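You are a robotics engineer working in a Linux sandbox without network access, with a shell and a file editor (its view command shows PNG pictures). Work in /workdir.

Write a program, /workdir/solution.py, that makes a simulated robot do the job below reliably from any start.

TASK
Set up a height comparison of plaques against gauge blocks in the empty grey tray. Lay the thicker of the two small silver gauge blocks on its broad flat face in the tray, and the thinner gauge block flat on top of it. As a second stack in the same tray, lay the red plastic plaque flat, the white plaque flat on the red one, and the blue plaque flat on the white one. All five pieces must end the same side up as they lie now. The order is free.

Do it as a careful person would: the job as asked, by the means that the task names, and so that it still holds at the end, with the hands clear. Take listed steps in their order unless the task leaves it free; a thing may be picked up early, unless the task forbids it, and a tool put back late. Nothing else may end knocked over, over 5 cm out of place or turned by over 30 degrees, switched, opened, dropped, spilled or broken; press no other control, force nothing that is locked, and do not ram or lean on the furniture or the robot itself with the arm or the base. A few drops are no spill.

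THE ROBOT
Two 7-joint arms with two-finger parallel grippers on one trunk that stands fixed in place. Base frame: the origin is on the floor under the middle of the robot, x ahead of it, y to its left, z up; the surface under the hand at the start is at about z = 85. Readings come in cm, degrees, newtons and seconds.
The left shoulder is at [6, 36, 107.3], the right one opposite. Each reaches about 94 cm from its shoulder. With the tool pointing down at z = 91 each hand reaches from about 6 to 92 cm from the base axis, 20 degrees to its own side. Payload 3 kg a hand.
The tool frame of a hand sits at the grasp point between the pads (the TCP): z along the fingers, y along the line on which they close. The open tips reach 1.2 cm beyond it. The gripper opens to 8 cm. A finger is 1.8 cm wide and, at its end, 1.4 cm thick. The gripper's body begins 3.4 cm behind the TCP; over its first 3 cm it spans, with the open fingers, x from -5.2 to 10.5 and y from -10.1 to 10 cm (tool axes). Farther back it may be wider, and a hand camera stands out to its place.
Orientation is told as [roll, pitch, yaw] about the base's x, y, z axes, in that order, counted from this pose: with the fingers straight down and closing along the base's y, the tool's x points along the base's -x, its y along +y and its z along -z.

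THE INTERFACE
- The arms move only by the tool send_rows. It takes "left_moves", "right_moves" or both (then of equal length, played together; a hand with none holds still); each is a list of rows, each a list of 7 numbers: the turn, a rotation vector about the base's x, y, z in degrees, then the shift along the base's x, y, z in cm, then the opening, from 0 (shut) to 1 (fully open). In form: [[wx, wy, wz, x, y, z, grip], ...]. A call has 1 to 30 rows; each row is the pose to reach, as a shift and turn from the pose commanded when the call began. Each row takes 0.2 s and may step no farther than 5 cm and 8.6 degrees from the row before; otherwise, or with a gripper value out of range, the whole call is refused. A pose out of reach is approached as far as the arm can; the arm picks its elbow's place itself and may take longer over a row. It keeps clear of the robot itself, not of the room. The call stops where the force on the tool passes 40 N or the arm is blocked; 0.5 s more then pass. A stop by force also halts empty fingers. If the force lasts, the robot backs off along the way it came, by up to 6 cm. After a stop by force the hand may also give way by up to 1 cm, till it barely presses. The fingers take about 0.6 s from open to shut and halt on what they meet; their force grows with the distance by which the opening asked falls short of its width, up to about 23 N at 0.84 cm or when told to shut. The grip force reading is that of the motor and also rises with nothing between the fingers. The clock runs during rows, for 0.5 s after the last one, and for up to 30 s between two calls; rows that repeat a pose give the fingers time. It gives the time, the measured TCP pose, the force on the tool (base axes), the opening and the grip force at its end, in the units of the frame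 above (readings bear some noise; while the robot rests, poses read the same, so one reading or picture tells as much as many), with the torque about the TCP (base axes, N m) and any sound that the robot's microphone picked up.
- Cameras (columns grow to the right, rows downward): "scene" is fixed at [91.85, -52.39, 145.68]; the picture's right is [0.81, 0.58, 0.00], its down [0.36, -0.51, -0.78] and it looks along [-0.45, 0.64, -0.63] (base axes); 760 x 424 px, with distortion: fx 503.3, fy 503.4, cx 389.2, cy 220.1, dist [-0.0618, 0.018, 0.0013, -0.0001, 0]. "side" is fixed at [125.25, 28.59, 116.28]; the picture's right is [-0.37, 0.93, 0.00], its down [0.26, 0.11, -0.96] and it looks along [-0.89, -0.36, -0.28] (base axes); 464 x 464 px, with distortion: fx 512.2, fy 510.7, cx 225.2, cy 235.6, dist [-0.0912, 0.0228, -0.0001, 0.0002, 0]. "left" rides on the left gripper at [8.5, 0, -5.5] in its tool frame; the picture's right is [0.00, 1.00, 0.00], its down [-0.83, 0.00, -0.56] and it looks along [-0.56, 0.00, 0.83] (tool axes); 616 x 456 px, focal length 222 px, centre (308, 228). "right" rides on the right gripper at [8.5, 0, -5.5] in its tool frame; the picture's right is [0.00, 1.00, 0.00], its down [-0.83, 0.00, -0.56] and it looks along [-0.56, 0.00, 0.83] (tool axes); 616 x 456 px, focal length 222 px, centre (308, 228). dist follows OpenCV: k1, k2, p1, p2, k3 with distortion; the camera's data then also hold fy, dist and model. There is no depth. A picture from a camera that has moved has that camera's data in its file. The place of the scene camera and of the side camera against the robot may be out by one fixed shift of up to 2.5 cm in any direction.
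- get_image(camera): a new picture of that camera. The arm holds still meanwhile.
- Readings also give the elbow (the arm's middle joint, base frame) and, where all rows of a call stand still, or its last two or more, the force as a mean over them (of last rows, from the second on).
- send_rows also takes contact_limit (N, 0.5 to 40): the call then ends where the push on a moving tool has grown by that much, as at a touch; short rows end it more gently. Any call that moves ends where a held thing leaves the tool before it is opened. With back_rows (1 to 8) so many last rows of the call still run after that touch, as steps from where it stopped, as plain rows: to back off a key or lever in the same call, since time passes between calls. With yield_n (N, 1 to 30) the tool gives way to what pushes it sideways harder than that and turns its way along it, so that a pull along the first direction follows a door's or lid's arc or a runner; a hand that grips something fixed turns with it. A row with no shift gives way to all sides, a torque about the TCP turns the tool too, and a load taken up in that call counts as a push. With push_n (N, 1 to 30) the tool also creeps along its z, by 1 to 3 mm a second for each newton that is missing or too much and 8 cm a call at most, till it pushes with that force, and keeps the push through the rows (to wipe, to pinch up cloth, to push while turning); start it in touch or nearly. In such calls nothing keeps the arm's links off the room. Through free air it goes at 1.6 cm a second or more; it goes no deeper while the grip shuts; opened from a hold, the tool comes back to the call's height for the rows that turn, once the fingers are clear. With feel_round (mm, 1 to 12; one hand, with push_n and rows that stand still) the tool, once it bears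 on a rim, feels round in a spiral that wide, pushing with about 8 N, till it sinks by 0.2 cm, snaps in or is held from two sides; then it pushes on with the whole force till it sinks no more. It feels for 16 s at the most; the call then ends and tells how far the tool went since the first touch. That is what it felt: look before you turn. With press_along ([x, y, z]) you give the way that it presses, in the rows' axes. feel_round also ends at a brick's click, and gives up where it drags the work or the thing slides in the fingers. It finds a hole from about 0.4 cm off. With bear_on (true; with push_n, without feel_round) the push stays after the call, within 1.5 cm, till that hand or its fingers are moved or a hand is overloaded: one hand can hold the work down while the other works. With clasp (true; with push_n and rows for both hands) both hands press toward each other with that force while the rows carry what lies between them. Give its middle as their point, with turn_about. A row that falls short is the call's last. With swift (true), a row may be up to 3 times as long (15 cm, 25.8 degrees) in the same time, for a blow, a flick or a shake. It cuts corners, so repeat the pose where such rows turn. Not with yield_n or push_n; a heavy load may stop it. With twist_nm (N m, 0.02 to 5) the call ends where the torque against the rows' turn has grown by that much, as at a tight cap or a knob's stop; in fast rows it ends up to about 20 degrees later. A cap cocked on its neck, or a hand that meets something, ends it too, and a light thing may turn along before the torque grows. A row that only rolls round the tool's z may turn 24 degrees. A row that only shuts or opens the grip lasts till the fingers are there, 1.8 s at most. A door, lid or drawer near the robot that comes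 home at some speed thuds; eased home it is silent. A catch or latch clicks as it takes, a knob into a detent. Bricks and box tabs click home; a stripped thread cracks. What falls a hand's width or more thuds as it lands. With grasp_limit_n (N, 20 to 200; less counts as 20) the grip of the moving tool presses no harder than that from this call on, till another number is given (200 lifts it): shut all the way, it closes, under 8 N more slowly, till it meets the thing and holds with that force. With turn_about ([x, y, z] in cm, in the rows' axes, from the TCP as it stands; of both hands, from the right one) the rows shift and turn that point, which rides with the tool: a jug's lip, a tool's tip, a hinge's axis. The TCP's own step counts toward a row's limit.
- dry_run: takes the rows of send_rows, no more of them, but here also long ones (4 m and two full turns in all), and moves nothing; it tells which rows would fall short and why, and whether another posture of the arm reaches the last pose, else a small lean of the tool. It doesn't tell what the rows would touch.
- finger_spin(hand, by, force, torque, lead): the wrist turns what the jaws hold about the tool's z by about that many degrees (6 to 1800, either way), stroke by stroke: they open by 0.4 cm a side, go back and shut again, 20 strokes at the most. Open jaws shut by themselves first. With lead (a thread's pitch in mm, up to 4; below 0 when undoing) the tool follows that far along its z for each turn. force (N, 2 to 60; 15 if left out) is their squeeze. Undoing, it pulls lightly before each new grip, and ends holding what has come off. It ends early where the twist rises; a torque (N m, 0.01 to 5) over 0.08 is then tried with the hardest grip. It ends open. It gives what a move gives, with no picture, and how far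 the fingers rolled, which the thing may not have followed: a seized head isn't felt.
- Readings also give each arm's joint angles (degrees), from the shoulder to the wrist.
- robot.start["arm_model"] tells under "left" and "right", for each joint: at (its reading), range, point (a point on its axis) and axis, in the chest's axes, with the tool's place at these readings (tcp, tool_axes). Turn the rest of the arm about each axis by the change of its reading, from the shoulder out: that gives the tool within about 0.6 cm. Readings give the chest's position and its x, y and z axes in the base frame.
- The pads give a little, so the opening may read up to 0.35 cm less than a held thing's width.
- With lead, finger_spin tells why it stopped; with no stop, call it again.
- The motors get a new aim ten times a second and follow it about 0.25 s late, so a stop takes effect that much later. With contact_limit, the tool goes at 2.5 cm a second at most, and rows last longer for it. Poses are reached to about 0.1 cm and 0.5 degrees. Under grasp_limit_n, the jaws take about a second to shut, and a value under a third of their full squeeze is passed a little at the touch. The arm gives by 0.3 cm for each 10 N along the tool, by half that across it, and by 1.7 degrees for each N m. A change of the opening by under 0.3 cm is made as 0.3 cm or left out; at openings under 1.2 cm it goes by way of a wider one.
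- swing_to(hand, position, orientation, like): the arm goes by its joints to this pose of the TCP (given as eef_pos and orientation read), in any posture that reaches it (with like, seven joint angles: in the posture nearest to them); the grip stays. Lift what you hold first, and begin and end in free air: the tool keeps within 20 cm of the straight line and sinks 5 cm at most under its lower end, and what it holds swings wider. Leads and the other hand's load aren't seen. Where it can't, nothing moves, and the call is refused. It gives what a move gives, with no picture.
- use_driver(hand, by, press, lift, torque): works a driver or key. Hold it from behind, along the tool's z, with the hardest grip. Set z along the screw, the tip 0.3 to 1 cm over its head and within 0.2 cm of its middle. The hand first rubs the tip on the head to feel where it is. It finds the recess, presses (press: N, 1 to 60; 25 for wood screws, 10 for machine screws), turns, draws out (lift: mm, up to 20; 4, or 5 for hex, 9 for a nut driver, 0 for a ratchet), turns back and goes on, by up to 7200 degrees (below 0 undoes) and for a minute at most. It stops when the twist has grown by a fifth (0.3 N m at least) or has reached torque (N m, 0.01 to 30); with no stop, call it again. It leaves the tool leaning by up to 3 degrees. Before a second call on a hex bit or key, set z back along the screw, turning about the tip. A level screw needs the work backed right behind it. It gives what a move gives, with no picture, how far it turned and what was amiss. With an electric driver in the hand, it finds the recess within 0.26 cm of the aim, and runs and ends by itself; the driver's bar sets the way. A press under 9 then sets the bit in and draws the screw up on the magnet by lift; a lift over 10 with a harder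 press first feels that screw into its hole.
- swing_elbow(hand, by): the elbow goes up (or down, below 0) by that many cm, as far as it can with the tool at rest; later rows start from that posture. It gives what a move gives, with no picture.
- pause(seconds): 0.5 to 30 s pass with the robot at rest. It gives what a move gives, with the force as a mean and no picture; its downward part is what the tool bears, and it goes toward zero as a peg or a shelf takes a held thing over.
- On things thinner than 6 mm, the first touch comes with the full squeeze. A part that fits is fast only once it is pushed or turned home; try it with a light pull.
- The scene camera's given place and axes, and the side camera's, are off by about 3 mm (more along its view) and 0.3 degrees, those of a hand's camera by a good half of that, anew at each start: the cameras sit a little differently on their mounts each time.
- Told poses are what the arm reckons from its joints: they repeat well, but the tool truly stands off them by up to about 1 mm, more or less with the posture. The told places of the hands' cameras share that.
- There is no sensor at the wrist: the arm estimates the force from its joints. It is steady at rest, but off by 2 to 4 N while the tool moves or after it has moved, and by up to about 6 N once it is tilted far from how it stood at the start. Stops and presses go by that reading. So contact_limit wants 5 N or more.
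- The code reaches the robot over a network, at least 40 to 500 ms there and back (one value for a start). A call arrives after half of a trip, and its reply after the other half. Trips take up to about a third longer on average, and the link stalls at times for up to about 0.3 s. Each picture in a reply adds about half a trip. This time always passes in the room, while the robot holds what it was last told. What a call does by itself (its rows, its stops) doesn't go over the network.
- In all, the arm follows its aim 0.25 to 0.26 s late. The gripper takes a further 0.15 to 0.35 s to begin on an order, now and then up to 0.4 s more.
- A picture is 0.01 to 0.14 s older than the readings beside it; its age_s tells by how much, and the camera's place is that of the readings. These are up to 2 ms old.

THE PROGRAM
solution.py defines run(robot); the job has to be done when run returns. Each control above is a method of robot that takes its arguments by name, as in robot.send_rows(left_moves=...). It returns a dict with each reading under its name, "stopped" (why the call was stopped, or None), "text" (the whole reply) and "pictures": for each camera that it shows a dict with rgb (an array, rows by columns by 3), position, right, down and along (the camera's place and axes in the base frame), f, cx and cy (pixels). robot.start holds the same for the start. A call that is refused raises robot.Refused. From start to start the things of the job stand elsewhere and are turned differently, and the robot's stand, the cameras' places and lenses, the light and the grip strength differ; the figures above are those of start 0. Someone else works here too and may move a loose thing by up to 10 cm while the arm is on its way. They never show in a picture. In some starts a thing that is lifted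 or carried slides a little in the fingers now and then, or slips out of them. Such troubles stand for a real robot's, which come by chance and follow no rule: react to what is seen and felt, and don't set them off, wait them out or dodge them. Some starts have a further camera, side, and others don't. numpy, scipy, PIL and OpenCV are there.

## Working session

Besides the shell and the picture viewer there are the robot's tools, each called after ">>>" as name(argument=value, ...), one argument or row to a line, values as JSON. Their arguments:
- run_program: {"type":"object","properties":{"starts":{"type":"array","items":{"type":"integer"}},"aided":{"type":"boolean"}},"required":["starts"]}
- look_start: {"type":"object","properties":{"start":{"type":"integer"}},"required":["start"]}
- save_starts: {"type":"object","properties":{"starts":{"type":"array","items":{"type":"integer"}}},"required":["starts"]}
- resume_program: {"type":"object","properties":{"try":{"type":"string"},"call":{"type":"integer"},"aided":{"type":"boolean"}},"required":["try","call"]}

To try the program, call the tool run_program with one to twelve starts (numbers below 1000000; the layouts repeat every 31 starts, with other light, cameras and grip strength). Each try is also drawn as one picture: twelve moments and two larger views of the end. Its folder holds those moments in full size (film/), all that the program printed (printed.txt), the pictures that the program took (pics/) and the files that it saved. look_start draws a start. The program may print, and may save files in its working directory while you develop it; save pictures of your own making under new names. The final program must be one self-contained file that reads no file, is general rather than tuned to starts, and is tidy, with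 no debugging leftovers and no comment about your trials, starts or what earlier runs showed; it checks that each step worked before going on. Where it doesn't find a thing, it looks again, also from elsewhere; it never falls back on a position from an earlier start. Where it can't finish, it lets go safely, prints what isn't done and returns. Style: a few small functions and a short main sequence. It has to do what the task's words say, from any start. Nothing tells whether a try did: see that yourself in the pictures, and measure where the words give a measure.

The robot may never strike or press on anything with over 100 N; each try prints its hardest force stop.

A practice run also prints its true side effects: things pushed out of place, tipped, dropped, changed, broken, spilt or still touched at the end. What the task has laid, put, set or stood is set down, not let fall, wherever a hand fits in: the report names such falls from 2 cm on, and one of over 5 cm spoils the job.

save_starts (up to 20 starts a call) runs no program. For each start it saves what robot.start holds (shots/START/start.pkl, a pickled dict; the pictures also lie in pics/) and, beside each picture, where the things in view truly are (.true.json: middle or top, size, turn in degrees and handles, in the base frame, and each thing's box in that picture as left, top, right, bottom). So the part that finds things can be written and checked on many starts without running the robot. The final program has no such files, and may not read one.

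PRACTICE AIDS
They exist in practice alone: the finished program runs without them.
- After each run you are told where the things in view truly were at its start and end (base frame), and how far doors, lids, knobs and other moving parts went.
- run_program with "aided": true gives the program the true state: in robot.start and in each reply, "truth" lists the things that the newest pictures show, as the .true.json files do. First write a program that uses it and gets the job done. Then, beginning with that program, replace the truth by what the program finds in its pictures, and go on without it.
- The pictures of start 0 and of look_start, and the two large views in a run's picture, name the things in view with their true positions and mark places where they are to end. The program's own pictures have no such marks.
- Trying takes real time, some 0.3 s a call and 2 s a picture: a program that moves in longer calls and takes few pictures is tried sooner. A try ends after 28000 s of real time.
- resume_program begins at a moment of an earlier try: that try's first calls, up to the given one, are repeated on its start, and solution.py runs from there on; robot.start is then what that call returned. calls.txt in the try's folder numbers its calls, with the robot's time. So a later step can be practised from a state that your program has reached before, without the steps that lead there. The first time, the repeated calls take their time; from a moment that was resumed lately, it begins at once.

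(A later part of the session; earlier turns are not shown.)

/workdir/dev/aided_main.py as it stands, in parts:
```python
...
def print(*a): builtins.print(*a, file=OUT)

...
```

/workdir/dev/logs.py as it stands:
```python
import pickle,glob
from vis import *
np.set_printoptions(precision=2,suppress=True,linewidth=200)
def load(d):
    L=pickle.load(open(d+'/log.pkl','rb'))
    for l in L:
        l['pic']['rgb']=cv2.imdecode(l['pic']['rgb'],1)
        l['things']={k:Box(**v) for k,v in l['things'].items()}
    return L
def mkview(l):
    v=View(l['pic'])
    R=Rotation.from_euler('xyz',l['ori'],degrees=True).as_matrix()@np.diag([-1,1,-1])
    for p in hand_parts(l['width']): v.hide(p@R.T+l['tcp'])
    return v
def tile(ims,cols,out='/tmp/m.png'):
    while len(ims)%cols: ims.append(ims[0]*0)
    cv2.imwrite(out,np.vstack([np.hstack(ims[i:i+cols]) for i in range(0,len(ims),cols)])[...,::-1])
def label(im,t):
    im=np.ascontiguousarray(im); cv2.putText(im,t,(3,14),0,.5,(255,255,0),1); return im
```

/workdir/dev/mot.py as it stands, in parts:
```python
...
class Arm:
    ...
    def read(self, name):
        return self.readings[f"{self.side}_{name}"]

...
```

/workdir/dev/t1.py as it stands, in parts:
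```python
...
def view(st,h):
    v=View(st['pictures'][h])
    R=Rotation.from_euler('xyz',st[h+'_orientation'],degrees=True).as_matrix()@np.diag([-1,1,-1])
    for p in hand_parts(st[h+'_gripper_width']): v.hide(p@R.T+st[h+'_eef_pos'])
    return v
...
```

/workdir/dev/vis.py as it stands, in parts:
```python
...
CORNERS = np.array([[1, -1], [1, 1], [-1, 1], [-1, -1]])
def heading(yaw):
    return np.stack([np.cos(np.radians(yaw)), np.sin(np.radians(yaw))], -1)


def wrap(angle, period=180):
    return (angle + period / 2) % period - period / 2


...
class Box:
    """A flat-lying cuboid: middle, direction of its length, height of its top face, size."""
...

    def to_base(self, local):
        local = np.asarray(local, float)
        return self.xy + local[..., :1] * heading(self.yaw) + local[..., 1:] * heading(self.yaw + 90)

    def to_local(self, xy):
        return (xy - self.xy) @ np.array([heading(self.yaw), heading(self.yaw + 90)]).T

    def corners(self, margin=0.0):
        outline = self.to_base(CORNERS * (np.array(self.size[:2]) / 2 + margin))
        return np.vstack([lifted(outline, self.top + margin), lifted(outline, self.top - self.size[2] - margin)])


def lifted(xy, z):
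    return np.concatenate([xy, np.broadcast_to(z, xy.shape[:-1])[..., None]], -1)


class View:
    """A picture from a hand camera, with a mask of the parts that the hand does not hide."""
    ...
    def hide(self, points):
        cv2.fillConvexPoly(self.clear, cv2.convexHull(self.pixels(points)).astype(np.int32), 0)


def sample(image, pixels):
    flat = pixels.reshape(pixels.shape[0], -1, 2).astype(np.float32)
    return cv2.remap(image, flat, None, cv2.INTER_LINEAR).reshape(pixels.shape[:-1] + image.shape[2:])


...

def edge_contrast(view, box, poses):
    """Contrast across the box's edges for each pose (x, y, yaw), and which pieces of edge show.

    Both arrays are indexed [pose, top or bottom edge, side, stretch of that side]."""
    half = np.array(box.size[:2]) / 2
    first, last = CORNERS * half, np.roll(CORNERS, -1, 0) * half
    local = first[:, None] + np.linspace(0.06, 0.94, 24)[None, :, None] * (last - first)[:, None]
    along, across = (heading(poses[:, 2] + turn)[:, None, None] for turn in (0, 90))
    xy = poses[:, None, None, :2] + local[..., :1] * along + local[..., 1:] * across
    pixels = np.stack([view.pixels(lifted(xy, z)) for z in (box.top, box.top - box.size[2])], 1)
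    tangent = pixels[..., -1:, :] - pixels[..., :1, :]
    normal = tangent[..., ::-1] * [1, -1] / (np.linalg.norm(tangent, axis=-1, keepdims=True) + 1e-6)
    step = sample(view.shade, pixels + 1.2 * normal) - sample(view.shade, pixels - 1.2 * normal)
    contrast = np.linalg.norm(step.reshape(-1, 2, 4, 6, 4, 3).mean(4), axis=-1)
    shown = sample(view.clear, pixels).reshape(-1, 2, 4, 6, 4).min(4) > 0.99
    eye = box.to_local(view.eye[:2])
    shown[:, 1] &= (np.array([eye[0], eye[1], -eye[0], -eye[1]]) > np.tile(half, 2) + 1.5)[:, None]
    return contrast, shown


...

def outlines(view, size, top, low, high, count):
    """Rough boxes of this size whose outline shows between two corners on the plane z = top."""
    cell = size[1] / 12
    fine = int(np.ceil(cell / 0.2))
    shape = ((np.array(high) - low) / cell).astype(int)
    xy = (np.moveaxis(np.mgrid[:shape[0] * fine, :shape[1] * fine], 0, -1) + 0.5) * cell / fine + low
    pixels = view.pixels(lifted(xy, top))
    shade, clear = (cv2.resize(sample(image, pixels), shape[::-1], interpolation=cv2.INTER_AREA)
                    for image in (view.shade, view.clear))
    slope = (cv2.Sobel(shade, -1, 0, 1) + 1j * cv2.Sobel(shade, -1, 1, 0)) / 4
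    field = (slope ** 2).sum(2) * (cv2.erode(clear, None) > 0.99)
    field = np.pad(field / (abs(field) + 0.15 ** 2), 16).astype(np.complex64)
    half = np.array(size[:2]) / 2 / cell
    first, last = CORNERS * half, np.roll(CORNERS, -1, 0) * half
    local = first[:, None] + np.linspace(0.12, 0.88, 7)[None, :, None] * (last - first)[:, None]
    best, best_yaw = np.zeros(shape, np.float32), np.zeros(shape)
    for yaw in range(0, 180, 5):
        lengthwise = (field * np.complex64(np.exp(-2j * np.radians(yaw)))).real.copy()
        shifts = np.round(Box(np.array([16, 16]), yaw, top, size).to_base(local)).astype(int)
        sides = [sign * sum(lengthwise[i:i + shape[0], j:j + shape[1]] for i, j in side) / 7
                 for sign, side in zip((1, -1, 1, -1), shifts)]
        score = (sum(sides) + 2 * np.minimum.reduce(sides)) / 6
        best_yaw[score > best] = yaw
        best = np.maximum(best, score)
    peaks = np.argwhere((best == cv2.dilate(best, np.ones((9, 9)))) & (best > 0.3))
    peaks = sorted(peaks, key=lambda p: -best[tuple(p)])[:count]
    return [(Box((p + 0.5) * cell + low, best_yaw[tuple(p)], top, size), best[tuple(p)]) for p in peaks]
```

```bash
cd /workdir/runs; grep -A9 -m1 'PLAN white left' 006_start6/log.txt | cut -c1-230; echo; grep -A12 'PLAN blue' 006_start1/log.txt | cut -c1-230; echo;  grep -A3 'held thing' 006_start2/log.txt | cut -c1-230; cd ../dev; python3 - <<'E'
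from logs import *
import re
D=sorted(glob.glob('../runs/00[56]*'))
mv={}
for d in D:
    L=load(d)
    import json
    out=[]
    for side in ('left','right'):
        ll=[l for l in L if l['side']==side]
        if not ll: continue
        off=[]
        for l in ll:
            R=Rotation.from_euler('xyz',l['ori'],degrees=True).as_matrix()
            off.append(R.T@(l['pic']['position']-l['tcp']))
        off=np.array(off); m=np.median(off,0)
        for l,o in zip(ll,off): mv.setdefault(l['tag'],[]).append(o-m)
        out.append((side,m))
    print(d[-8:],out)
for k,v in mv.items(): print(k,np.std(v,0),np.abs(v).max(0))
# lateral error at 'near' versus at 'touch'
X=[]
for d in D:
    t=open(d+'/log.txt').read().split('\n')
    for a,b in zip(t,t[1:]):
        if (' near [' in a and ' touch [' in b):
            f=lambda s:np.array(s.split(),float)
            pa=f(re.search(r'\[(.*?)\]',a)[1]); pb=f(re.search(r'\[(.*?)\]',b)[1]); e=f(re.search(r'err \[(.*?)\]',b)[1])
            X+= [(pa[i]-(pb[i]-e[i]),e[i]) for i in (0,1)]
X=np.array(X); print(X.std(0),np.corrcoef(X.T)[0,1],np.polyfit(*X.T,1))
E
```

```text
PLAN white left 5.0 Grip(turn=0, ahead=0.0, lean=0) Box(xy=array([60., -8.]), yaw=0, top=85.5, size=(7.0, 4.5, 0.5)) False
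 104.1 left hover [77.74 11.39 95.33] [0.4, 0.0, -98.0] [-0.8, 0.6, 0.8] 6.1 
 106.5 left near [77.73 11.41 90.81] [-0.1, 0.1, -98.0] [-0.6, -0.3, -0.4] 6.1 
 109.4 left touch [77.74 11.31 87.66] [-0.1, 0.1, -98.0] [-0.9, 1.1, 0.1] 6.1 stopped in row 8 (left hand): the force on the tool changed by as much True err [ 0.04 -0.09  1.39]
 111.2 left shut [77.66 11.35 87.66] [0.0, 0.1, -98.0] [-0.7, 0.5, 0.5] 0.0 
PLAN white left 5.0 Grip(turn=0, ahead=0.0, lean=0) Box(xy=array([60., -8.]), yaw=0, top=85.5, size=(7.0, 4.5, 0.5)) False
 116.5 left hover [77.76 11.36 95.26] [-0.1, -0.3, -98.0] [-1.5, 0.3, 0.0] 6.1 
 118.1 left near [77.64 11.39 90.74] [0.0, 0.1, -98.0] [-0.7, 0.0, 1.3] 6.1 
 122.6 left touch [77.76 11.36 86.26] [0.0, 0.1, -98.0] [-1.1, 1.1, 1.5] 6.1 stopped in row 16 (left hand): the force on the tool changed by as muc True err [ 0.06 -0.04 -0.01]
 124.4 left shut [77.76 11.35 86.27] [0.0, 0.1, -98.0] [-1.6, 0.9, 1.2] 4.39 

PLAN blue right 0.3 Grip(turn=0, ahead=1.05, lean=0) Box(xy=array([79.6, -9. ]), yaw=33.0, top=86.9, size=(7.0, 4.5, 0.5)) True
 113.6 right hover [60.2   3.87 95.35] [-0.5, 0.1, 54.0] [-0.2, -0.5, 1.5] 6.08 
 114.9 right near [60.19  3.9  90.82] [0.1, 0.0, 53.9] [0.8, -0.1, 2.1] 6.08 
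 119.1 right touch [60.18  3.78 86.16] [0.1, 0.0, 53.9] [1.6, -1.0, 1.8] 6.08 stopped in row 16 (right hand): the force on the tool changed by as mu True err [-0.   -0.07 -0.11]
 120.9 right shut [60.17  3.79 86.16] [0.1, 0.0, 54.0] [1.0, -1.0, 1.5] 4.37 
 122.3 right lifted [60.21  3.82 90.72] [0.1, 0.0, 54.0] [1.1, 0.3, 1.3] 4.37 
   lift [0.1 0. ] -0.6200000000000045
 125.3 right carried [78.7  -9.54 90.78] [0.0, -0.3, 33.2] [1.1, -1.1, 2.7] 4.37 
   held [0. 0.] 0.0 -0.5799999999999983
 129.1 right laid [78.77 -9.51 87.49] [-0.1, -0.1, 33.2] [0.8, 0.2, 7.3] 4.37  False err [ 0.05  0.06 -0.18]
 131.8 right left [78.72 -9.57 90.79] [0.3, -0.1, 33.1] [1.1, 0.1, 1.5] 5.46 
   laid tray [0. 0.] [ 0.3 -0.3] -1.0 86.9

  55.5 left laid [77.04  8.67 88.32] [-0.1, 0.1, -87.8] [-0.7, 0.9, 1.0] 0.0 stopped in row 5 (left hand): the held thing left the tool; the comman True err [0.04 0.07 0.65]
  58.1 left left [77.01  8.66 90.81] [-0.1, 0.1, -87.8] [0.5, 1.9, -1.4] 2.99 
   laid tray [0. 0.] [0.1 0.3] 0.0 86.9
PLAN red right 0.7 Grip(turn=0, ahead=1.05, lean=0) Box(xy=array([78.6 , -4.84]), yaw=2.0, top=85.9, size=(7.0, 4.5, 0.5)) True
5_start0 [('left', array([-8.52,  0.01,  5.53])), ('right', array([-8.46, -0.05,  5.47]))]
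_start20 [('left', array([-8.51, -0.01,  5.53])), ('right', array([-8.45,  0.05,  5.47]))]
_start21 [('left', array([-8.48, -0.02,  5.57])), ('right', array([-8.62,  0.01,  5.47]))]
5_start5 [('left', array([-8.5 , -0.02,  5.54])), ('right', array([-8.49,  0.06,  5.47]))]
6_start1 [('right', array([-8.58, -0.06,  5.45]))]
_start13 [('right', array([-8.52, -0.05,  5.46]))]
_start19 [('right', array([-8.52, -0.06,  5.45]))]
6_start2 [('left', array([-8.5 ,  0.01,  5.54])), ('right', array([-8.57, -0.09,  5.46]))]
_start27 [('left', array([-8.48,  0.01,  5.55])), ('right', array([-8.57, -0.08,  5.47]))]
_start30 [('right', array([-8.5 ,  0.08,  5.46]))]
6_start6 [('left', array([-8.51, -0.01,  5.56])), ('right', array([-8.5 , -0.04,  5.47]))]
6_start8 [('left', array([-8.48, -0.01,  5.56])), ('right', array([-8.61, -0.04,  5.45]))]
hover [0.05 0.05 0.03] [0.18 0.15 0.12]
near [0.06 0.05 0.03] [0.18 0.18 0.16]
lifted [0.05 0.05 0.03] [0.13 0.16 0.11]
carried [0.06 0.05 0.04] [0.15 0.18 0.15]
laid [0.05 0.03 0.03] [0.14 0.15 0.16]
laid2 [0.05 0.04 0.05] [0.15 0.15 0.18]
survey [0.04 0.04 0.05] [0.12 0.12 0.18]
missed [0.06 0.02 0.  ] [0.11 0.06 0.  ]
final [0.04 0.04 0.04] [0.1  0.1  0.11]
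lost [0. 0. 0.] [0.08 0.05 0.01]
[0.06 0.05] -0.5148165904429068 [-0.42  0.02]
```

```bash
cd /workdir/dev; python3 - <<'E'
from logs import *
D=sorted(glob.glob('../runs/00[56]*'))
for d in D:
    L=load(d); row=[]
    for a,b in zip(L,L[1:]):
        if a['tag']=='lifted':
            r=[]
            for l in (a,b):
                t=l['things'][l['name']]; c=l['pic']
                yaw=np.degrees(np.arctan2(c['right'][1],c['right'][0]))-90
                loc=Box(c['position'][:2],yaw,0,0).to_local(t.xy)
                tl=[x['tilt'] for x in l['truth'] if 'tilt' in x and np.linalg.norm(x['centre'][:2]-t.xy)<.01]
                r.append(np.r_[loc,t.top-c['position'][2],max(tl) if tl else -1])
            row.append(r[1]-r[0])
    print(d[-8:],' '.join(str(np.round(x,1)) for x in row))
ims=[]
L=load('../runs/006_start6')
for l in L:
    if l['name']=='white' and l['tag'] in('near','missed','lost') : ims.append(label(l['pic']['rgb'],l['tag']))
tile(ims[:6],3)
E
```

```text
5_start0 [-0.1 -0.1 -0.1  0. ] [-0.1  0.   0.   0. ] [0.  0.1 0.  1. ] [-0.1 -0.  -0.   0. ] [-0.   0.   0.1  0. ] [-0.1 -0.  -0.   0. ]
_start20 [-0.1  0.1 -0.   1. ] [ 0.  -0.   0.1  0. ] [ 0.   0.  -0.1  0. ] [-0.   0.1  0.   0. ] [-0.  -0.  -0.1  0. ] [-0.  -0.   0.1  0. ] [0.  0.1 0.  0. ]
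_start21 [0. 0. 0. 0.] [ 0.1 -0.1  0.  -1. ] [ 0.1  0.2 -0.   0. ] [-0.1 -0.1  0.1  1. ] [0.1 0.  0.  0. ] [-0.1  0.   0.1 -1. ]
5_start5 [0.1 0.1 0.1 0. ] [0.2 0.  0.  0. ] [ 0.   0.  -0.1  0. ] [-0.1 -0.1  0.   0. ] [ 0. -0.  0.  1.] [ 0.1  0.   0.  -1. ]
6_start1 [ 0.2 -0.1 -0.2  0. ] [ 0.   0.1 -0.1  2. ] [-0.   0.2  0.   1. ] [0.  0.  0.1 2. ] [-0.   0.1  0.1  0. ]
_start13 [-0.1  0.   0.1  0. ] [-0.1  0.1  0.1  0. ] [ 0.2 -0.1  0.1  1. ] [0.1 0.  0.1 0. ] [0.  0.1 0.  0. ]
_start19 [ 0.1 -0.1  0.1  0. ] [ 0.  -0.2  0.1  1. ] [-0.1 -0.1  0.   0. ] [ 0.2 -0.2  0.1  0. ] [-0.2  0.   0.1  0. ]
6_start2 [-0.1  0.  -0.   0. ] [-0.   0.1  0.   1. ] [-0.1  0.1  0.   1. ] [ 0.  -0.1  0.1  0. ] [ 0.  -0.1 -0.1 -1. ] [ 0.1 -0.   0.   0. ] [-0.  0. -0.  0.]
_start27 [-0.   0.1  0.   1. ] [-0.  -0.  -0.2  2. ] [-0.  0. -0.  0.] [ 0.  -0.   0.1  0. ] [-0.   0.   0.1  0. ]
_start30 [-0.4  0.1 -0.   0. ] [-0.   0.1 -0.   1. ] [0.  0.1 0.  1. ] [ 0.2  0.2  0.1 -1. ] [-0.   0.1  0.   0. ]
6_start6 [ 0.3 -0.   0.   0. ] [ 0.3 -0.1 -0.   0. ] [ 0.2 -0.1 -0.1 -1. ] [0.  0.  0.1 0. ] [-3.9 -4.7 -4.6 -1. ] [ 0.2 -0.1  0.   0. ] [ 0.  -0.2 -0.2  1. ] [-0.  -0.1 -0.3  0. ]
6_start8 [ 0.1 -0.   0.1 -1. ] [-0.  -0.1  0.   1. ] [-0.   0.1 -0.1  0. ] [ 0.  0. -0.  0.] [ 0.1 -0.   0.  -1. ]
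```

View /tmp/m.png

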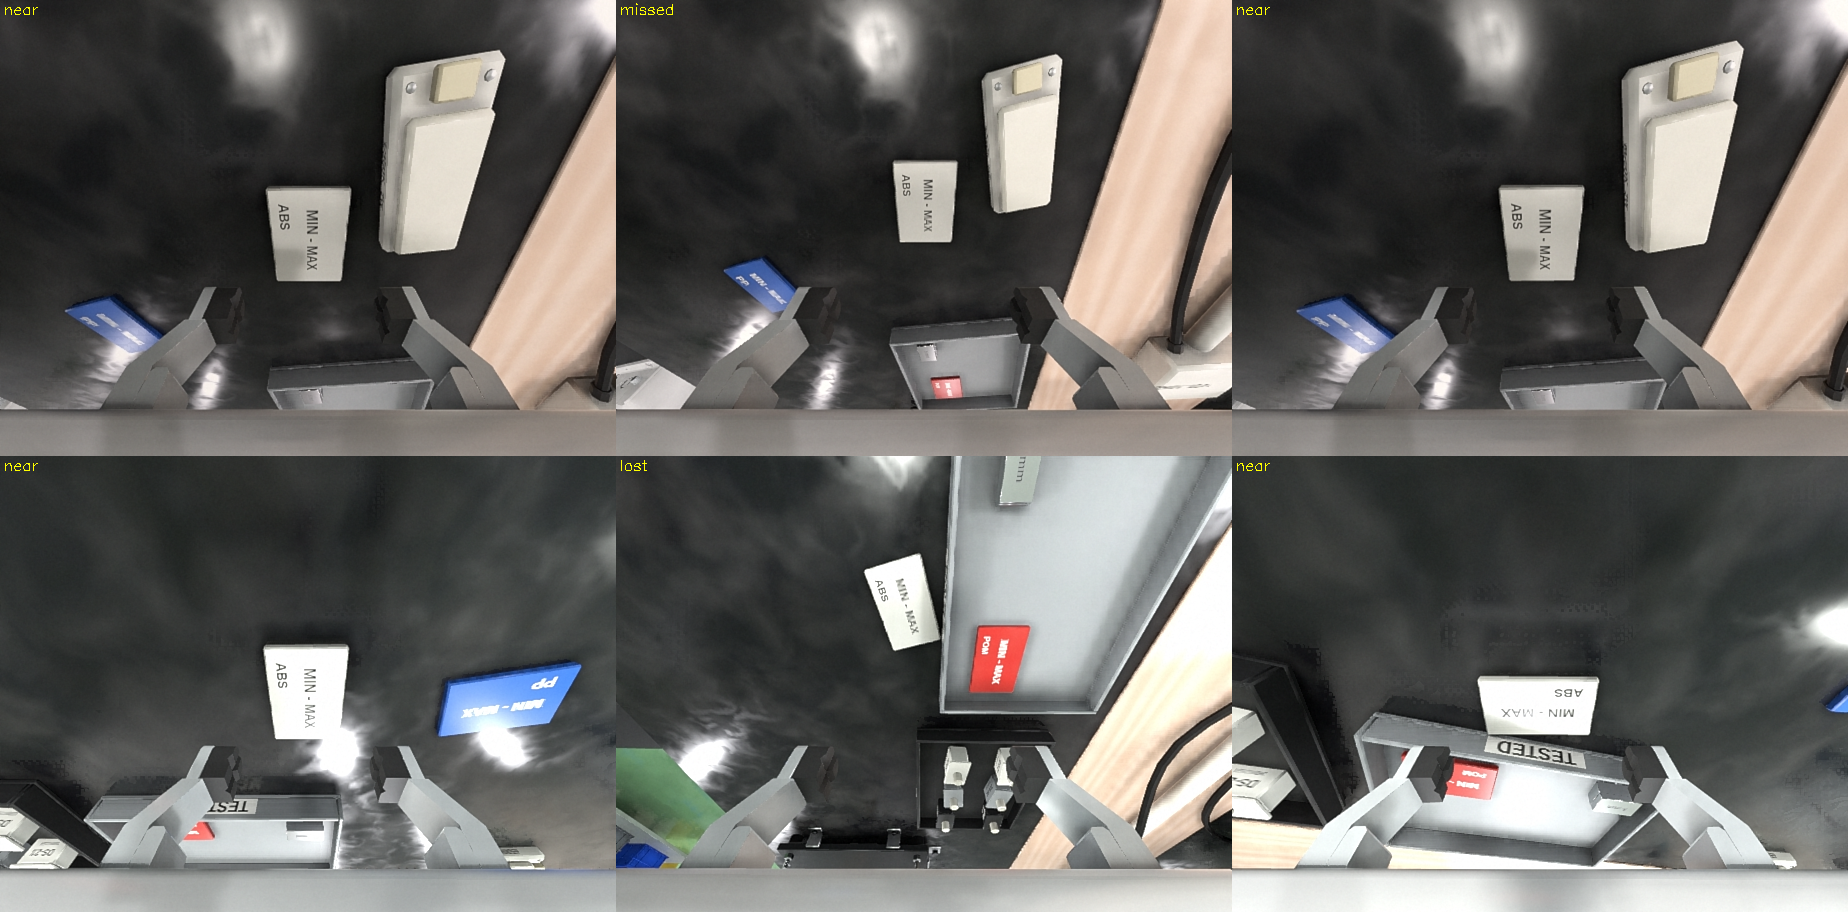

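```bash
cd /workdir/dev; python3 - <<'E'
s=open('vis.py').read()
a=s.index('def edge_contrast'); b=s.index('def outlines')
s=s[:a]+'''def edges(view, box, poses):
    """Pixels along the box's edges at each pose (x, y, yaw), their normals, and which of them show.

    The arrays are indexed [pose, top or bottom edge, side, place along that side]."""
    half = np.array(box.size[:2]) / 2
    local = outline(half, np.linspace(0.06, 0.94, 24))
    along, across = (heading(poses[:, 2] + turn)[:, None, None] for turn in (0, 90))
    xy = poses[:, None, None, :2] + local[..., :1] * along + local[..., 1:] * across
    pixels = np.stack([view.pixels(lifted(xy, z)) for z in (box.top, box.bottom)], 1)
    tangent = pixels[..., -1:, :] - pixels[..., :1, :]
    normals = tangent[..., ::-1] * [1, -1] / (np.linalg.norm(tangent, axis=-1, keepdims=True) + 1e-6)
    shown = sample(view.clear, pixels) > 0.99
    eye = box.to_local(view.eye[:2])
    shown[:, 1] &= (np.r_[eye, -eye] > np.r_[half, half] + 1.5)[:, None]
    return pixels, normals, shown


def contrast(view, pixels, direction):
    """The step in shade across these pixels, averaged over each run of four."""
    step = sample(view.shade, pixels + 1.2 * direction) - sample(view.shade, pixels - 1.2 * direction)
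    return np.linalg.norm(step.reshape(-1, 2, 4, 6, 4, 3).mean(4), axis=-1)


def fit(view, box, slack):
    """The box shifted and turned onto the edges in the picture, by up to about slack."""
    grid = np.mgrid[-4:5, -4:5, -2:3].reshape(3, -1).T * [0.25, 0.25, 25 / box.size[0]]
    pose = np.array([*box.xy, box.yaw])
    while slack > 0.03:
        pixels, normals, shown = edges(view, box, pose + grid * slack)
        shown = shown[..., ::4] & shown[..., 3::4]
        score = np.log1p(contrast(view, pixels, normals) / 0.1) * shown * (shown.mean(0) > 0.7)
        pose = pose + grid[score.sum((1, 2, 3)).argmax()] * slack
        slack *= 0.4
    return replace(box, xy=pose[:2], yaw=pose[2])


def support(view, box):
    """For each side of the box that shows: how well a sharp edge runs along it, from 0 to 1."""
    pixels, normals, shown = edges(view, box, np.array([[*box.xy, box.yaw]]))
    shown = (shown[..., ::4] & shown[..., 3::4])[0]
    across = contrast(view, pixels, normals) ** 2
    along = contrast(view, pixels, normals[..., ::-1] * [1, -1]) ** 2
    beside = np.minimum(*(contrast(view, pixels + way * normals, normals) for way in (-3, 3))) ** 2
    found = ((across / (across + 4 * along + 4 * beside + 0.05 ** 2))[0] * shown).max(0)
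    count = shown.any(0).sum(1)
    return (found.sum(1) / np.maximum(count, 1))[count >= 1]


'''+s[b:]
s=s.replace('''    half = np.array(size[:2]) / 2 / cell
    first, last = CORNERS * half, np.roll(CORNERS, -1, 0) * half
    local = first[:, None] + np.linspace(0.12, 0.88, 7)[None, :, None] * (last - first)[:, None]
''','''    local = outline(np.array(size[:2]) / 2 / cell, np.linspace(0.12, 0.88, 7))
''')
s=s.replace('''def lifted(''','''def outline(half, shares):
    """Points at these shares of each side of a rectangle."""
    first, last = CORNERS * half, np.roll(CORNERS, -1, 0) * half
    return first[:, None] + shares[:, None] * (last - first)[:, None]


def lifted(''')
s=s.replace('''    def to_base(''','''    @property
    def bottom(self):
        return self.top - self.size[2]

    def to_base(''')
open('vis.py','w').write(s)
E
cat > t3.py <<'E'
from logs import *
import sys
D=sorted(glob.glob('../runs/00[56]*'))
BASES = {"thick": "tray", "thin": "thick", "red": "tray", "white": "red", "blue": "white"}
rng=np.random.default_rng(0)
res={}; bad=[]
def trial(key,v,t,d,l,slack=0.6):
    g=replace(t,xy=t.xy+rng.uniform(-.35,.35,2),yaw=t.yaw+rng.uniform(-2,2))
    b=fit(v,g,slack); q=support(v,b)
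    yaw=l['ori'][2]; e=Box(t.xy,yaw,0,0).to_local(b.xy)
    if len(q)==0: q=np.array([0.])
    res.setdefault(key,[]).append([*e,wrap(b.yaw-t.yaw),q.min(),q.mean(),len(q)])
    if q.mean()<0.7 or q.min()<0.4 or np.abs(e).max()>0.45:
        im=v.rgb.astype(np.uint8).copy(); cv2.polylines(im,[np.round(v.pixels(b.corners()[:4])*16).astype(np.int32)],True,(255,0,255),1,cv2.LINE_AA,4)
        bad.append(label(im[110:410,108:508],f'{d[-4:]} {key} {e} {q}'))
    # negatives: the same box put beside the true place
    for k in range(2):
        a=rng.uniform(0,360); g=replace(t,xy=t.xy+heading(a)*rng.uniform(1.5,5),yaw=t.yaw)
        b=fit(v,g,slack); q=support(v,b)
        if len(q)>=3 and np.linalg.norm(b.xy-t.xy)>.6: res.setdefault('neg '+key,[]).append([0,0,0,q.min(),q.mean(),len(q)])
for d in D:
    L=load(d)
    for l in L:
        n=l['name']
        if n is None or l['tag'] in ('missed','lost'): continue
        v=mkview(l); T=l['things']; kind='block' if n[0]=='t' else 'plaque'
        t=T[n]
        if l['tag'] in('near','hover') and np.linalg.norm(t.xy-l['tcp'][:2])>6: continue
        if l['tag'] in('lifted','carried'):
            if l['width']<1: continue
            trial(l['tag']+' '+kind,View(l['pic']),t,d,l)
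            if l['tag']=='carried':
                v.hide(t.corners(0.2))
                if np.linalg.norm(T[BASES[n]].xy-t.xy)<(12 if BASES[n]=='tray' else 1): trial('base '+BASES[n],v,T[BASES[n]],d,l)
        else: trial(l['tag']+' '+kind,v,t,d,l)
for k,v in sorted(res.items()):
    v=np.array(v)
    if k.startswith('neg'): print('%-20s'%k,len(v),'qmin max',np.sort(v[:,3])[-3:],'qmean max',np.sort(v[:,4])[-3:])
    else: print('%-20s'%k,len(v),'mean',v[:,:3].mean(0),'max',abs(v[:,:3]).max(0),'qmin',np.sort(v[:,3])[:3],'qmean',np.sort(v[:,4])[:3],'n',v[:,5].min())
print(len(bad))
if bad: tile(bad[:16],4)
E
python3 t3.py
```

```text
base red             12 mean [-0.14 -0.05  0.06] max [0.43 0.22 1.97] qmin [0.41 0.54 0.61] qmean [0.68 0.71 0.74] n 3.0
base thick           12 mean [-0.08 -0.06  0.17] max [0.88 0.23 1.51] qmin [0.7  0.75 0.76] qmean [0.78 0.83 0.85] n 3.0
base tray            24 mean [-0.13 -0.07  0.01] max [1.22 0.49 0.98] qmin [0.01 0.02 0.05] qmean [0.52 0.6  0.6 ] n 2.0
base white           12 mean [-0.21 -0.08 -0.13] max [0.47 0.21 0.71] qmin [0.15 0.76 0.78] qmean [0.7  0.83 0.83] n 3.0
carried block        24 mean [-0.02 -0.06  0.1 ] max [0.63 0.24 1.51] qmin [0.   0.02 0.02] qmean [0.61 0.67 0.71] n 4.0
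carried plaque       45 mean [-0.03 -0.05  0.3 ] max [0.87 0.31 1.57] qmin [0.   0.07 0.08] qmean [0.49 0.49 0.53] n 4.0
hover block          28 mean [-0.02 -0.07 -0.02] max [0.28 0.25 1.15] qmin [0.85 0.88 0.89] qmean [0.94 0.95 0.95] n 4.0
hover plaque         49 mean [-0.06 -0.03  0.09] max [0.25 0.26 1.12] qmin [0.73 0.74 0.81] qmean [0.88 0.89 0.9 ] n 4.0
laid block           24 mean [-0.15 -0.05  0.16] max [0.63 0.21 1.11] qmin [0.13 0.3  0.33] qmean [0.73 0.75 0.77] n 4.0
laid plaque          45 mean [-0.08 -0.05 -0.  ] max [0.68 0.25 1.04] qmin [0.17 0.19 0.35] qmean [0.59 0.67 0.75] n 4.0
laid2 block          24 mean [-0.11 -0.06 -0.06] max [0.67 0.31 2.  ] qmin [0.1  0.22 0.26] qmean [0.52 0.67 0.68] n 4.0
laid2 plaque         45 mean [-0.05 -0.04  0.04] max [0.42 0.25 2.03] qmin [0.49 0.54 0.6 ] qmean [0.7  0.7  0.77] n 4.0
lifted block         24 mean [-0.05 -0.04  0.13] max [0.6  0.27 2.71] qmin [0.36 0.51 0.52] qmean [0.62 0.8  0.8 ] n 4.0
lifted plaque        46 mean [-0.05 -0.03  0.22] max [0.69 0.28 3.03] qmin [0.08 0.09 0.09] qmean [0.55 0.59 0.59] n 4.0
near block           25 mean [-0.05 -0.06  0.02] max [0.31 0.24 1.  ] qmin [0.91 0.92 0.92] qmean [0.92 0.95 0.95] n 4.0
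near plaque          47 mean [-0.05 -0.03  0.04] max [0.45 0.24 1.27] qmin [0.03 0.08 0.22] qmean [0.67 0.67 0.75] n 4.0
neg base red         17 qmin max [0.46 0.51 0.6 ] qmean max [0.71 0.77 0.82]
neg base thick       18 qmin max [0.21 0.25 0.31] qmean max [0.47 0.47 0.55]
neg base tray        40 qmin max [0.45 0.71 0.75] qmean max [0.84 0.88 0.91]
neg base white       11 qmin max [0.16 0.21 0.28] qmean max [0.52 0.56 0.65]
neg carried block    48 qmin max [0.2  0.28 0.3 ] qmean max [0.63 0.64 0.66]
neg carried plaque   90 qmin max [0.25 0.31 0.36] qmean max [0.55 0.56 0.59]
neg hover block      54 qmin max [0.24 0.25 0.35] qmean max [0.52 0.53 0.54]
neg hover plaque     94 qmin max [0.22 0.24 0.28] qmean max [0.58 0.59 0.59]
neg laid block       46 qmin max [0.22 0.23 0.25] qmean max [0.54 0.62 0.62]
neg laid plaque      90 qmin max [0.46 0.47 0.5 ] qmean max [0.66 0.75 0.81]
neg laid2 block      48 qmin max [0.22 0.25 0.27] qmean max [0.56 0.56 0.7 ]
neg laid2 plaque     90 qmin max [0.29 0.42 0.47] qmean max [0.62 0.62 0.64]
neg lifted block     48 qmin max [0.36 0.45 0.59] qmean max [0.6  0.63 0.66]
neg lifted plaque    92 qmin max [0.31 0.33 0.37] qmean max [0.52 0.53 0.55]
neg near block       49 qmin max [0.22 0.32 0.32] qmean max [0.49 0.51 0.51]
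neg near plaque      92 qmin max [0.29 0.29 0.39] qmean max [0.57 0.6  0.61]
83
```

```bash
cd /workdir && ls && ls dev runs && cat dev/vis.py
```

```text
dev
lay.py
lay.txt
mont.py
pics
runs
shots
solution.py
start0
dev:
aided_main.py
logs.py
mot.py
t1.py
t2.py
t3.py
vis.py

runs:
003_start0
004_start0
004_start20
005_start0
005_start20
005_start21
005_start5
006_start1
006_start13
006_start19
006_start2
006_start27
006_start30
006_start6
006_start8
from dataclasses import dataclass, replace

import cv2
import numpy as np
from scipy.spatial.transform import Rotation

# Lengths are in cm and angles in degrees, in the base frame unless said otherwise.
BENCH = 85.0
PLAQUE, TRAY = (7.0, 4.5, 0.5), (22.0, 16.0, 2.2)
THICK, THIN = (3.5, 2.0, 1.0), (3.5, 2.0, 0.5)
CORNERS = np.array([[1, -1], [1, 1], [-1, 1], [-1, -1]])


def heading(yaw):
    return np.stack([np.cos(np.radians(yaw)), np.sin(np.radians(yaw))], -1)


def wrap(angle, period=180):
    return (angle + period / 2) % period - period / 2


@dataclass
class Box:
    """A flat-lying cuboid: middle, direction of its length, height of its top face, size."""
    xy: np.ndarray
    yaw: float
    top: float
    size: tuple

    @property
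    def bottom(self):
        return self.top - self.size[2]

    def to_base(self, local):
        local = np.asarray(local, float)
        return self.xy + local[..., :1] * heading(self.yaw) + local[..., 1:] * heading(self.yaw + 90)

    def to_local(self, xy):
        return (xy - self.xy) @ np.array([heading(self.yaw), heading(self.yaw + 90)]).T

    def corners(self, margin=0.0):
        outline = self.to_base(CORNERS * (np.array(self.size[:2]) / 2 + margin))
        return np.vstack([lifted(outline, self.top + margin), lifted(outline, self.top - self.size[2] - margin)])


def outline(half, shares):
    """Points at these shares of each side of a rectangle."""
    first, last = CORNERS * half, np.roll(CORNERS, -1, 0) * half
    return first[:, None] + shares[:, None] * (last - first)[:, None]


def lifted(xy, z):
    return np.concatenate([xy, np.broadcast_to(z, xy.shape[:-1])[..., None]], -1)


class View:
    """A picture from a hand camera, with a mask of the parts that the hand does not hide."""

    def __init__(self, picture):
        self.rgb = picture["rgb"].astype(np.float32)
        self.shade = cv2.GaussianBlur(np.log(self.rgb + 30), (0, 0), 0.8)
        self.eye = np.array(picture["position"], float)
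        self.axes = np.array([picture["right"], picture["down"], picture["along"]], float)
        self.f, self.centre = picture["f"], np.array([picture["cx"], picture["cy"]]) - 0.5
        self.clear = np.pad(np.ones(np.array(self.rgb.shape[:2]) - 6, np.float32), 3)

    def pixels(self, points):
        q = (points - self.eye) @ self.axes.T
        return (q[..., :2] / np.maximum(q[..., 2:], 0.2) * self.f + self.centre).astype(np.float32)

    def hide(self, points):
        cv2.fillConvexPoly(self.clear, cv2.convexHull(self.pixels(points)).astype(np.int32), 0)


def sample(image, pixels):
    flat = pixels.reshape(pixels.shape[0], -1, 2).astype(np.float32)
    return cv2.remap(image, flat, None, cv2.INTER_LINEAR).reshape(pixels.shape[:-1] + image.shape[2:])


def hand_parts(width):
    """Point sets round the two fingers and the gripper's body, in the tool frame."""
    inner = width / 2 - 0.15
    finger = np.array([[x, inner + y, z] for x in (-1.15, 1.15)
                       for y, z in ((0, 1.45), (1.75, 1.45), (3.1, -2.4), (3.1, -4.0), (0, -4.0))])
    body = np.array([[x, y, z] for x in (-3.0, 3.0) for y in (-11, 11) for z in (-3.6, -7.0)])
    return finger, finger * [1, -1, 1], body


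def edges(view, box, poses):
    """Pixels along the box's edges at each pose (x, y, yaw), their normals, and which of them show.

    The arrays are indexed [pose, top or bottom edge, side, place along that side]."""
    half = np.array(box.size[:2]) / 2
    local = outline(half, np.linspace(0.06, 0.94, 24))
    along, across = (heading(poses[:, 2] + turn)[:, None, None] for turn in (0, 90))
    xy = poses[:, None, None, :2] + local[..., :1] * along + local[..., 1:] * across
    pixels = np.stack([view.pixels(lifted(xy, z)) for z in (box.top, box.bottom)], 1)
    tangent = pixels[..., -1:, :] - pixels[..., :1, :]
    normals = tangent[..., ::-1] * [1, -1] / (np.linalg.norm(tangent, axis=-1, keepdims=True) + 1e-6)
    shown = sample(view.clear, pixels) > 0.99
    eye = box.to_local(view.eye[:2])
    shown[:, 1] &= (np.r_[eye, -eye] > np.r_[half, half] + 1.5)[:, None]
    return pixels, normals, shown


def contrast(view, pixels, direction):
    """The step in shade across these pixels, averaged over each run of four."""
    step = sample(view.shade, pixels + 1.2 * direction) - sample(view.shade, pixels - 1.2 * direction)
    return np.linalg.norm(step.reshape(-1, 2, 4, 6, 4, 3).mean(4), axis=-1)


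def fit(view, box, slack):
    """The box shifted and turned onto the edges in the picture, by up to about slack."""
    grid = np.mgrid[-4:5, -4:5, -2:3].reshape(3, -1).T * [0.25, 0.25, 25 / box.size[0]]
    pose = np.array([*box.xy, box.yaw])
    while slack > 0.03:
        pixels, normals, shown = edges(view, box, pose + grid * slack)
        shown = shown[..., ::4] & shown[..., 3::4]
        score = np.log1p(contrast(view, pixels, normals) / 0.1) * shown * (shown.mean(0) > 0.7)
        pose = pose + grid[score.sum((1, 2, 3)).argmax()] * slack
        slack *= 0.4
    return replace(box, xy=pose[:2], yaw=pose[2])


def support(view, box):
    """For each side of the box that shows: how well a sharp edge runs along it, from 0 to 1."""
    pixels, normals, shown = edges(view, box, np.array([[*box.xy, box.yaw]]))
    shown = (shown[..., ::4] & shown[..., 3::4])[0]
    across = contrast(view, pixels, normals) ** 2
    along = contrast(view, pixels, normals[..., ::-1] * [1, -1]) ** 2
    beside = np.minimum(*(contrast(view, pixels + way * normals, normals) for way in (-3, 3))) ** 2
    found = ((across / (across + 4 * along + 4 * beside + 0.05 ** 2))[0] * shown).max(0)
    count = shown.any(0).sum(1)
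    return (found.sum(1) / np.maximum(count, 1))[count >= 1]


def outlines(view, size, top, low, high, count):
    """Rough boxes of this size whose outline shows between two corners on the plane z = top."""
    cell = size[1] / 12
    fine = int(np.ceil(cell / 0.2))
    shape = ((np.array(high) - low) / cell).astype(int)
    xy = (np.moveaxis(np.mgrid[:shape[0] * fine, :shape[1] * fine], 0, -1) + 0.5) * cell / fine + low
    pixels = view.pixels(lifted(xy, top))
    shade, clear = (cv2.resize(sample(image, pixels), shape[::-1], interpolation=cv2.INTER_AREA)
                    for image in (view.shade, view.clear))
    slope = (cv2.Sobel(shade, -1, 0, 1) + 1j * cv2.Sobel(shade, -1, 1, 0)) / 4
    field = (slope ** 2).sum(2) * (cv2.erode(clear, None) > 0.99)
    field = np.pad(field / (abs(field) + 0.15 ** 2), 16).astype(np.complex64)
    local = outline(np.array(size[:2]) / 2 / cell, np.linspace(0.12, 0.88, 7))
    best, best_yaw = np.zeros(shape, np.float32), np.zeros(shape)
    for yaw in range(0, 180, 5):
        lengthwise = (field * np.complex64(np.exp(-2j * np.radians(yaw)))).real.copy()
        shifts = np.round(Box(np.array([16, 16]), yaw, top, size).to_base(local)).astype(int)
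        sides = [sign * sum(lengthwise[i:i + shape[0], j:j + shape[1]] for i, j in side) / 7
                 for sign, side in zip((1, -1, 1, -1), shifts)]
        score = (sum(sides) + 2 * np.minimum.reduce(sides)) / 6
        best_yaw[score > best] = yaw
        best = np.maximum(best, score)
    peaks = np.argwhere((best == cv2.dilate(best, np.ones((9, 9)))) & (best > 0.3))
    peaks = sorted(peaks, key=lambda p: -best[tuple(p)])[:count]
    return [(Box((p + 0.5) * cell + low, best_yaw[tuple(p)], top, size), best[tuple(p)]) for p in peaks]
```

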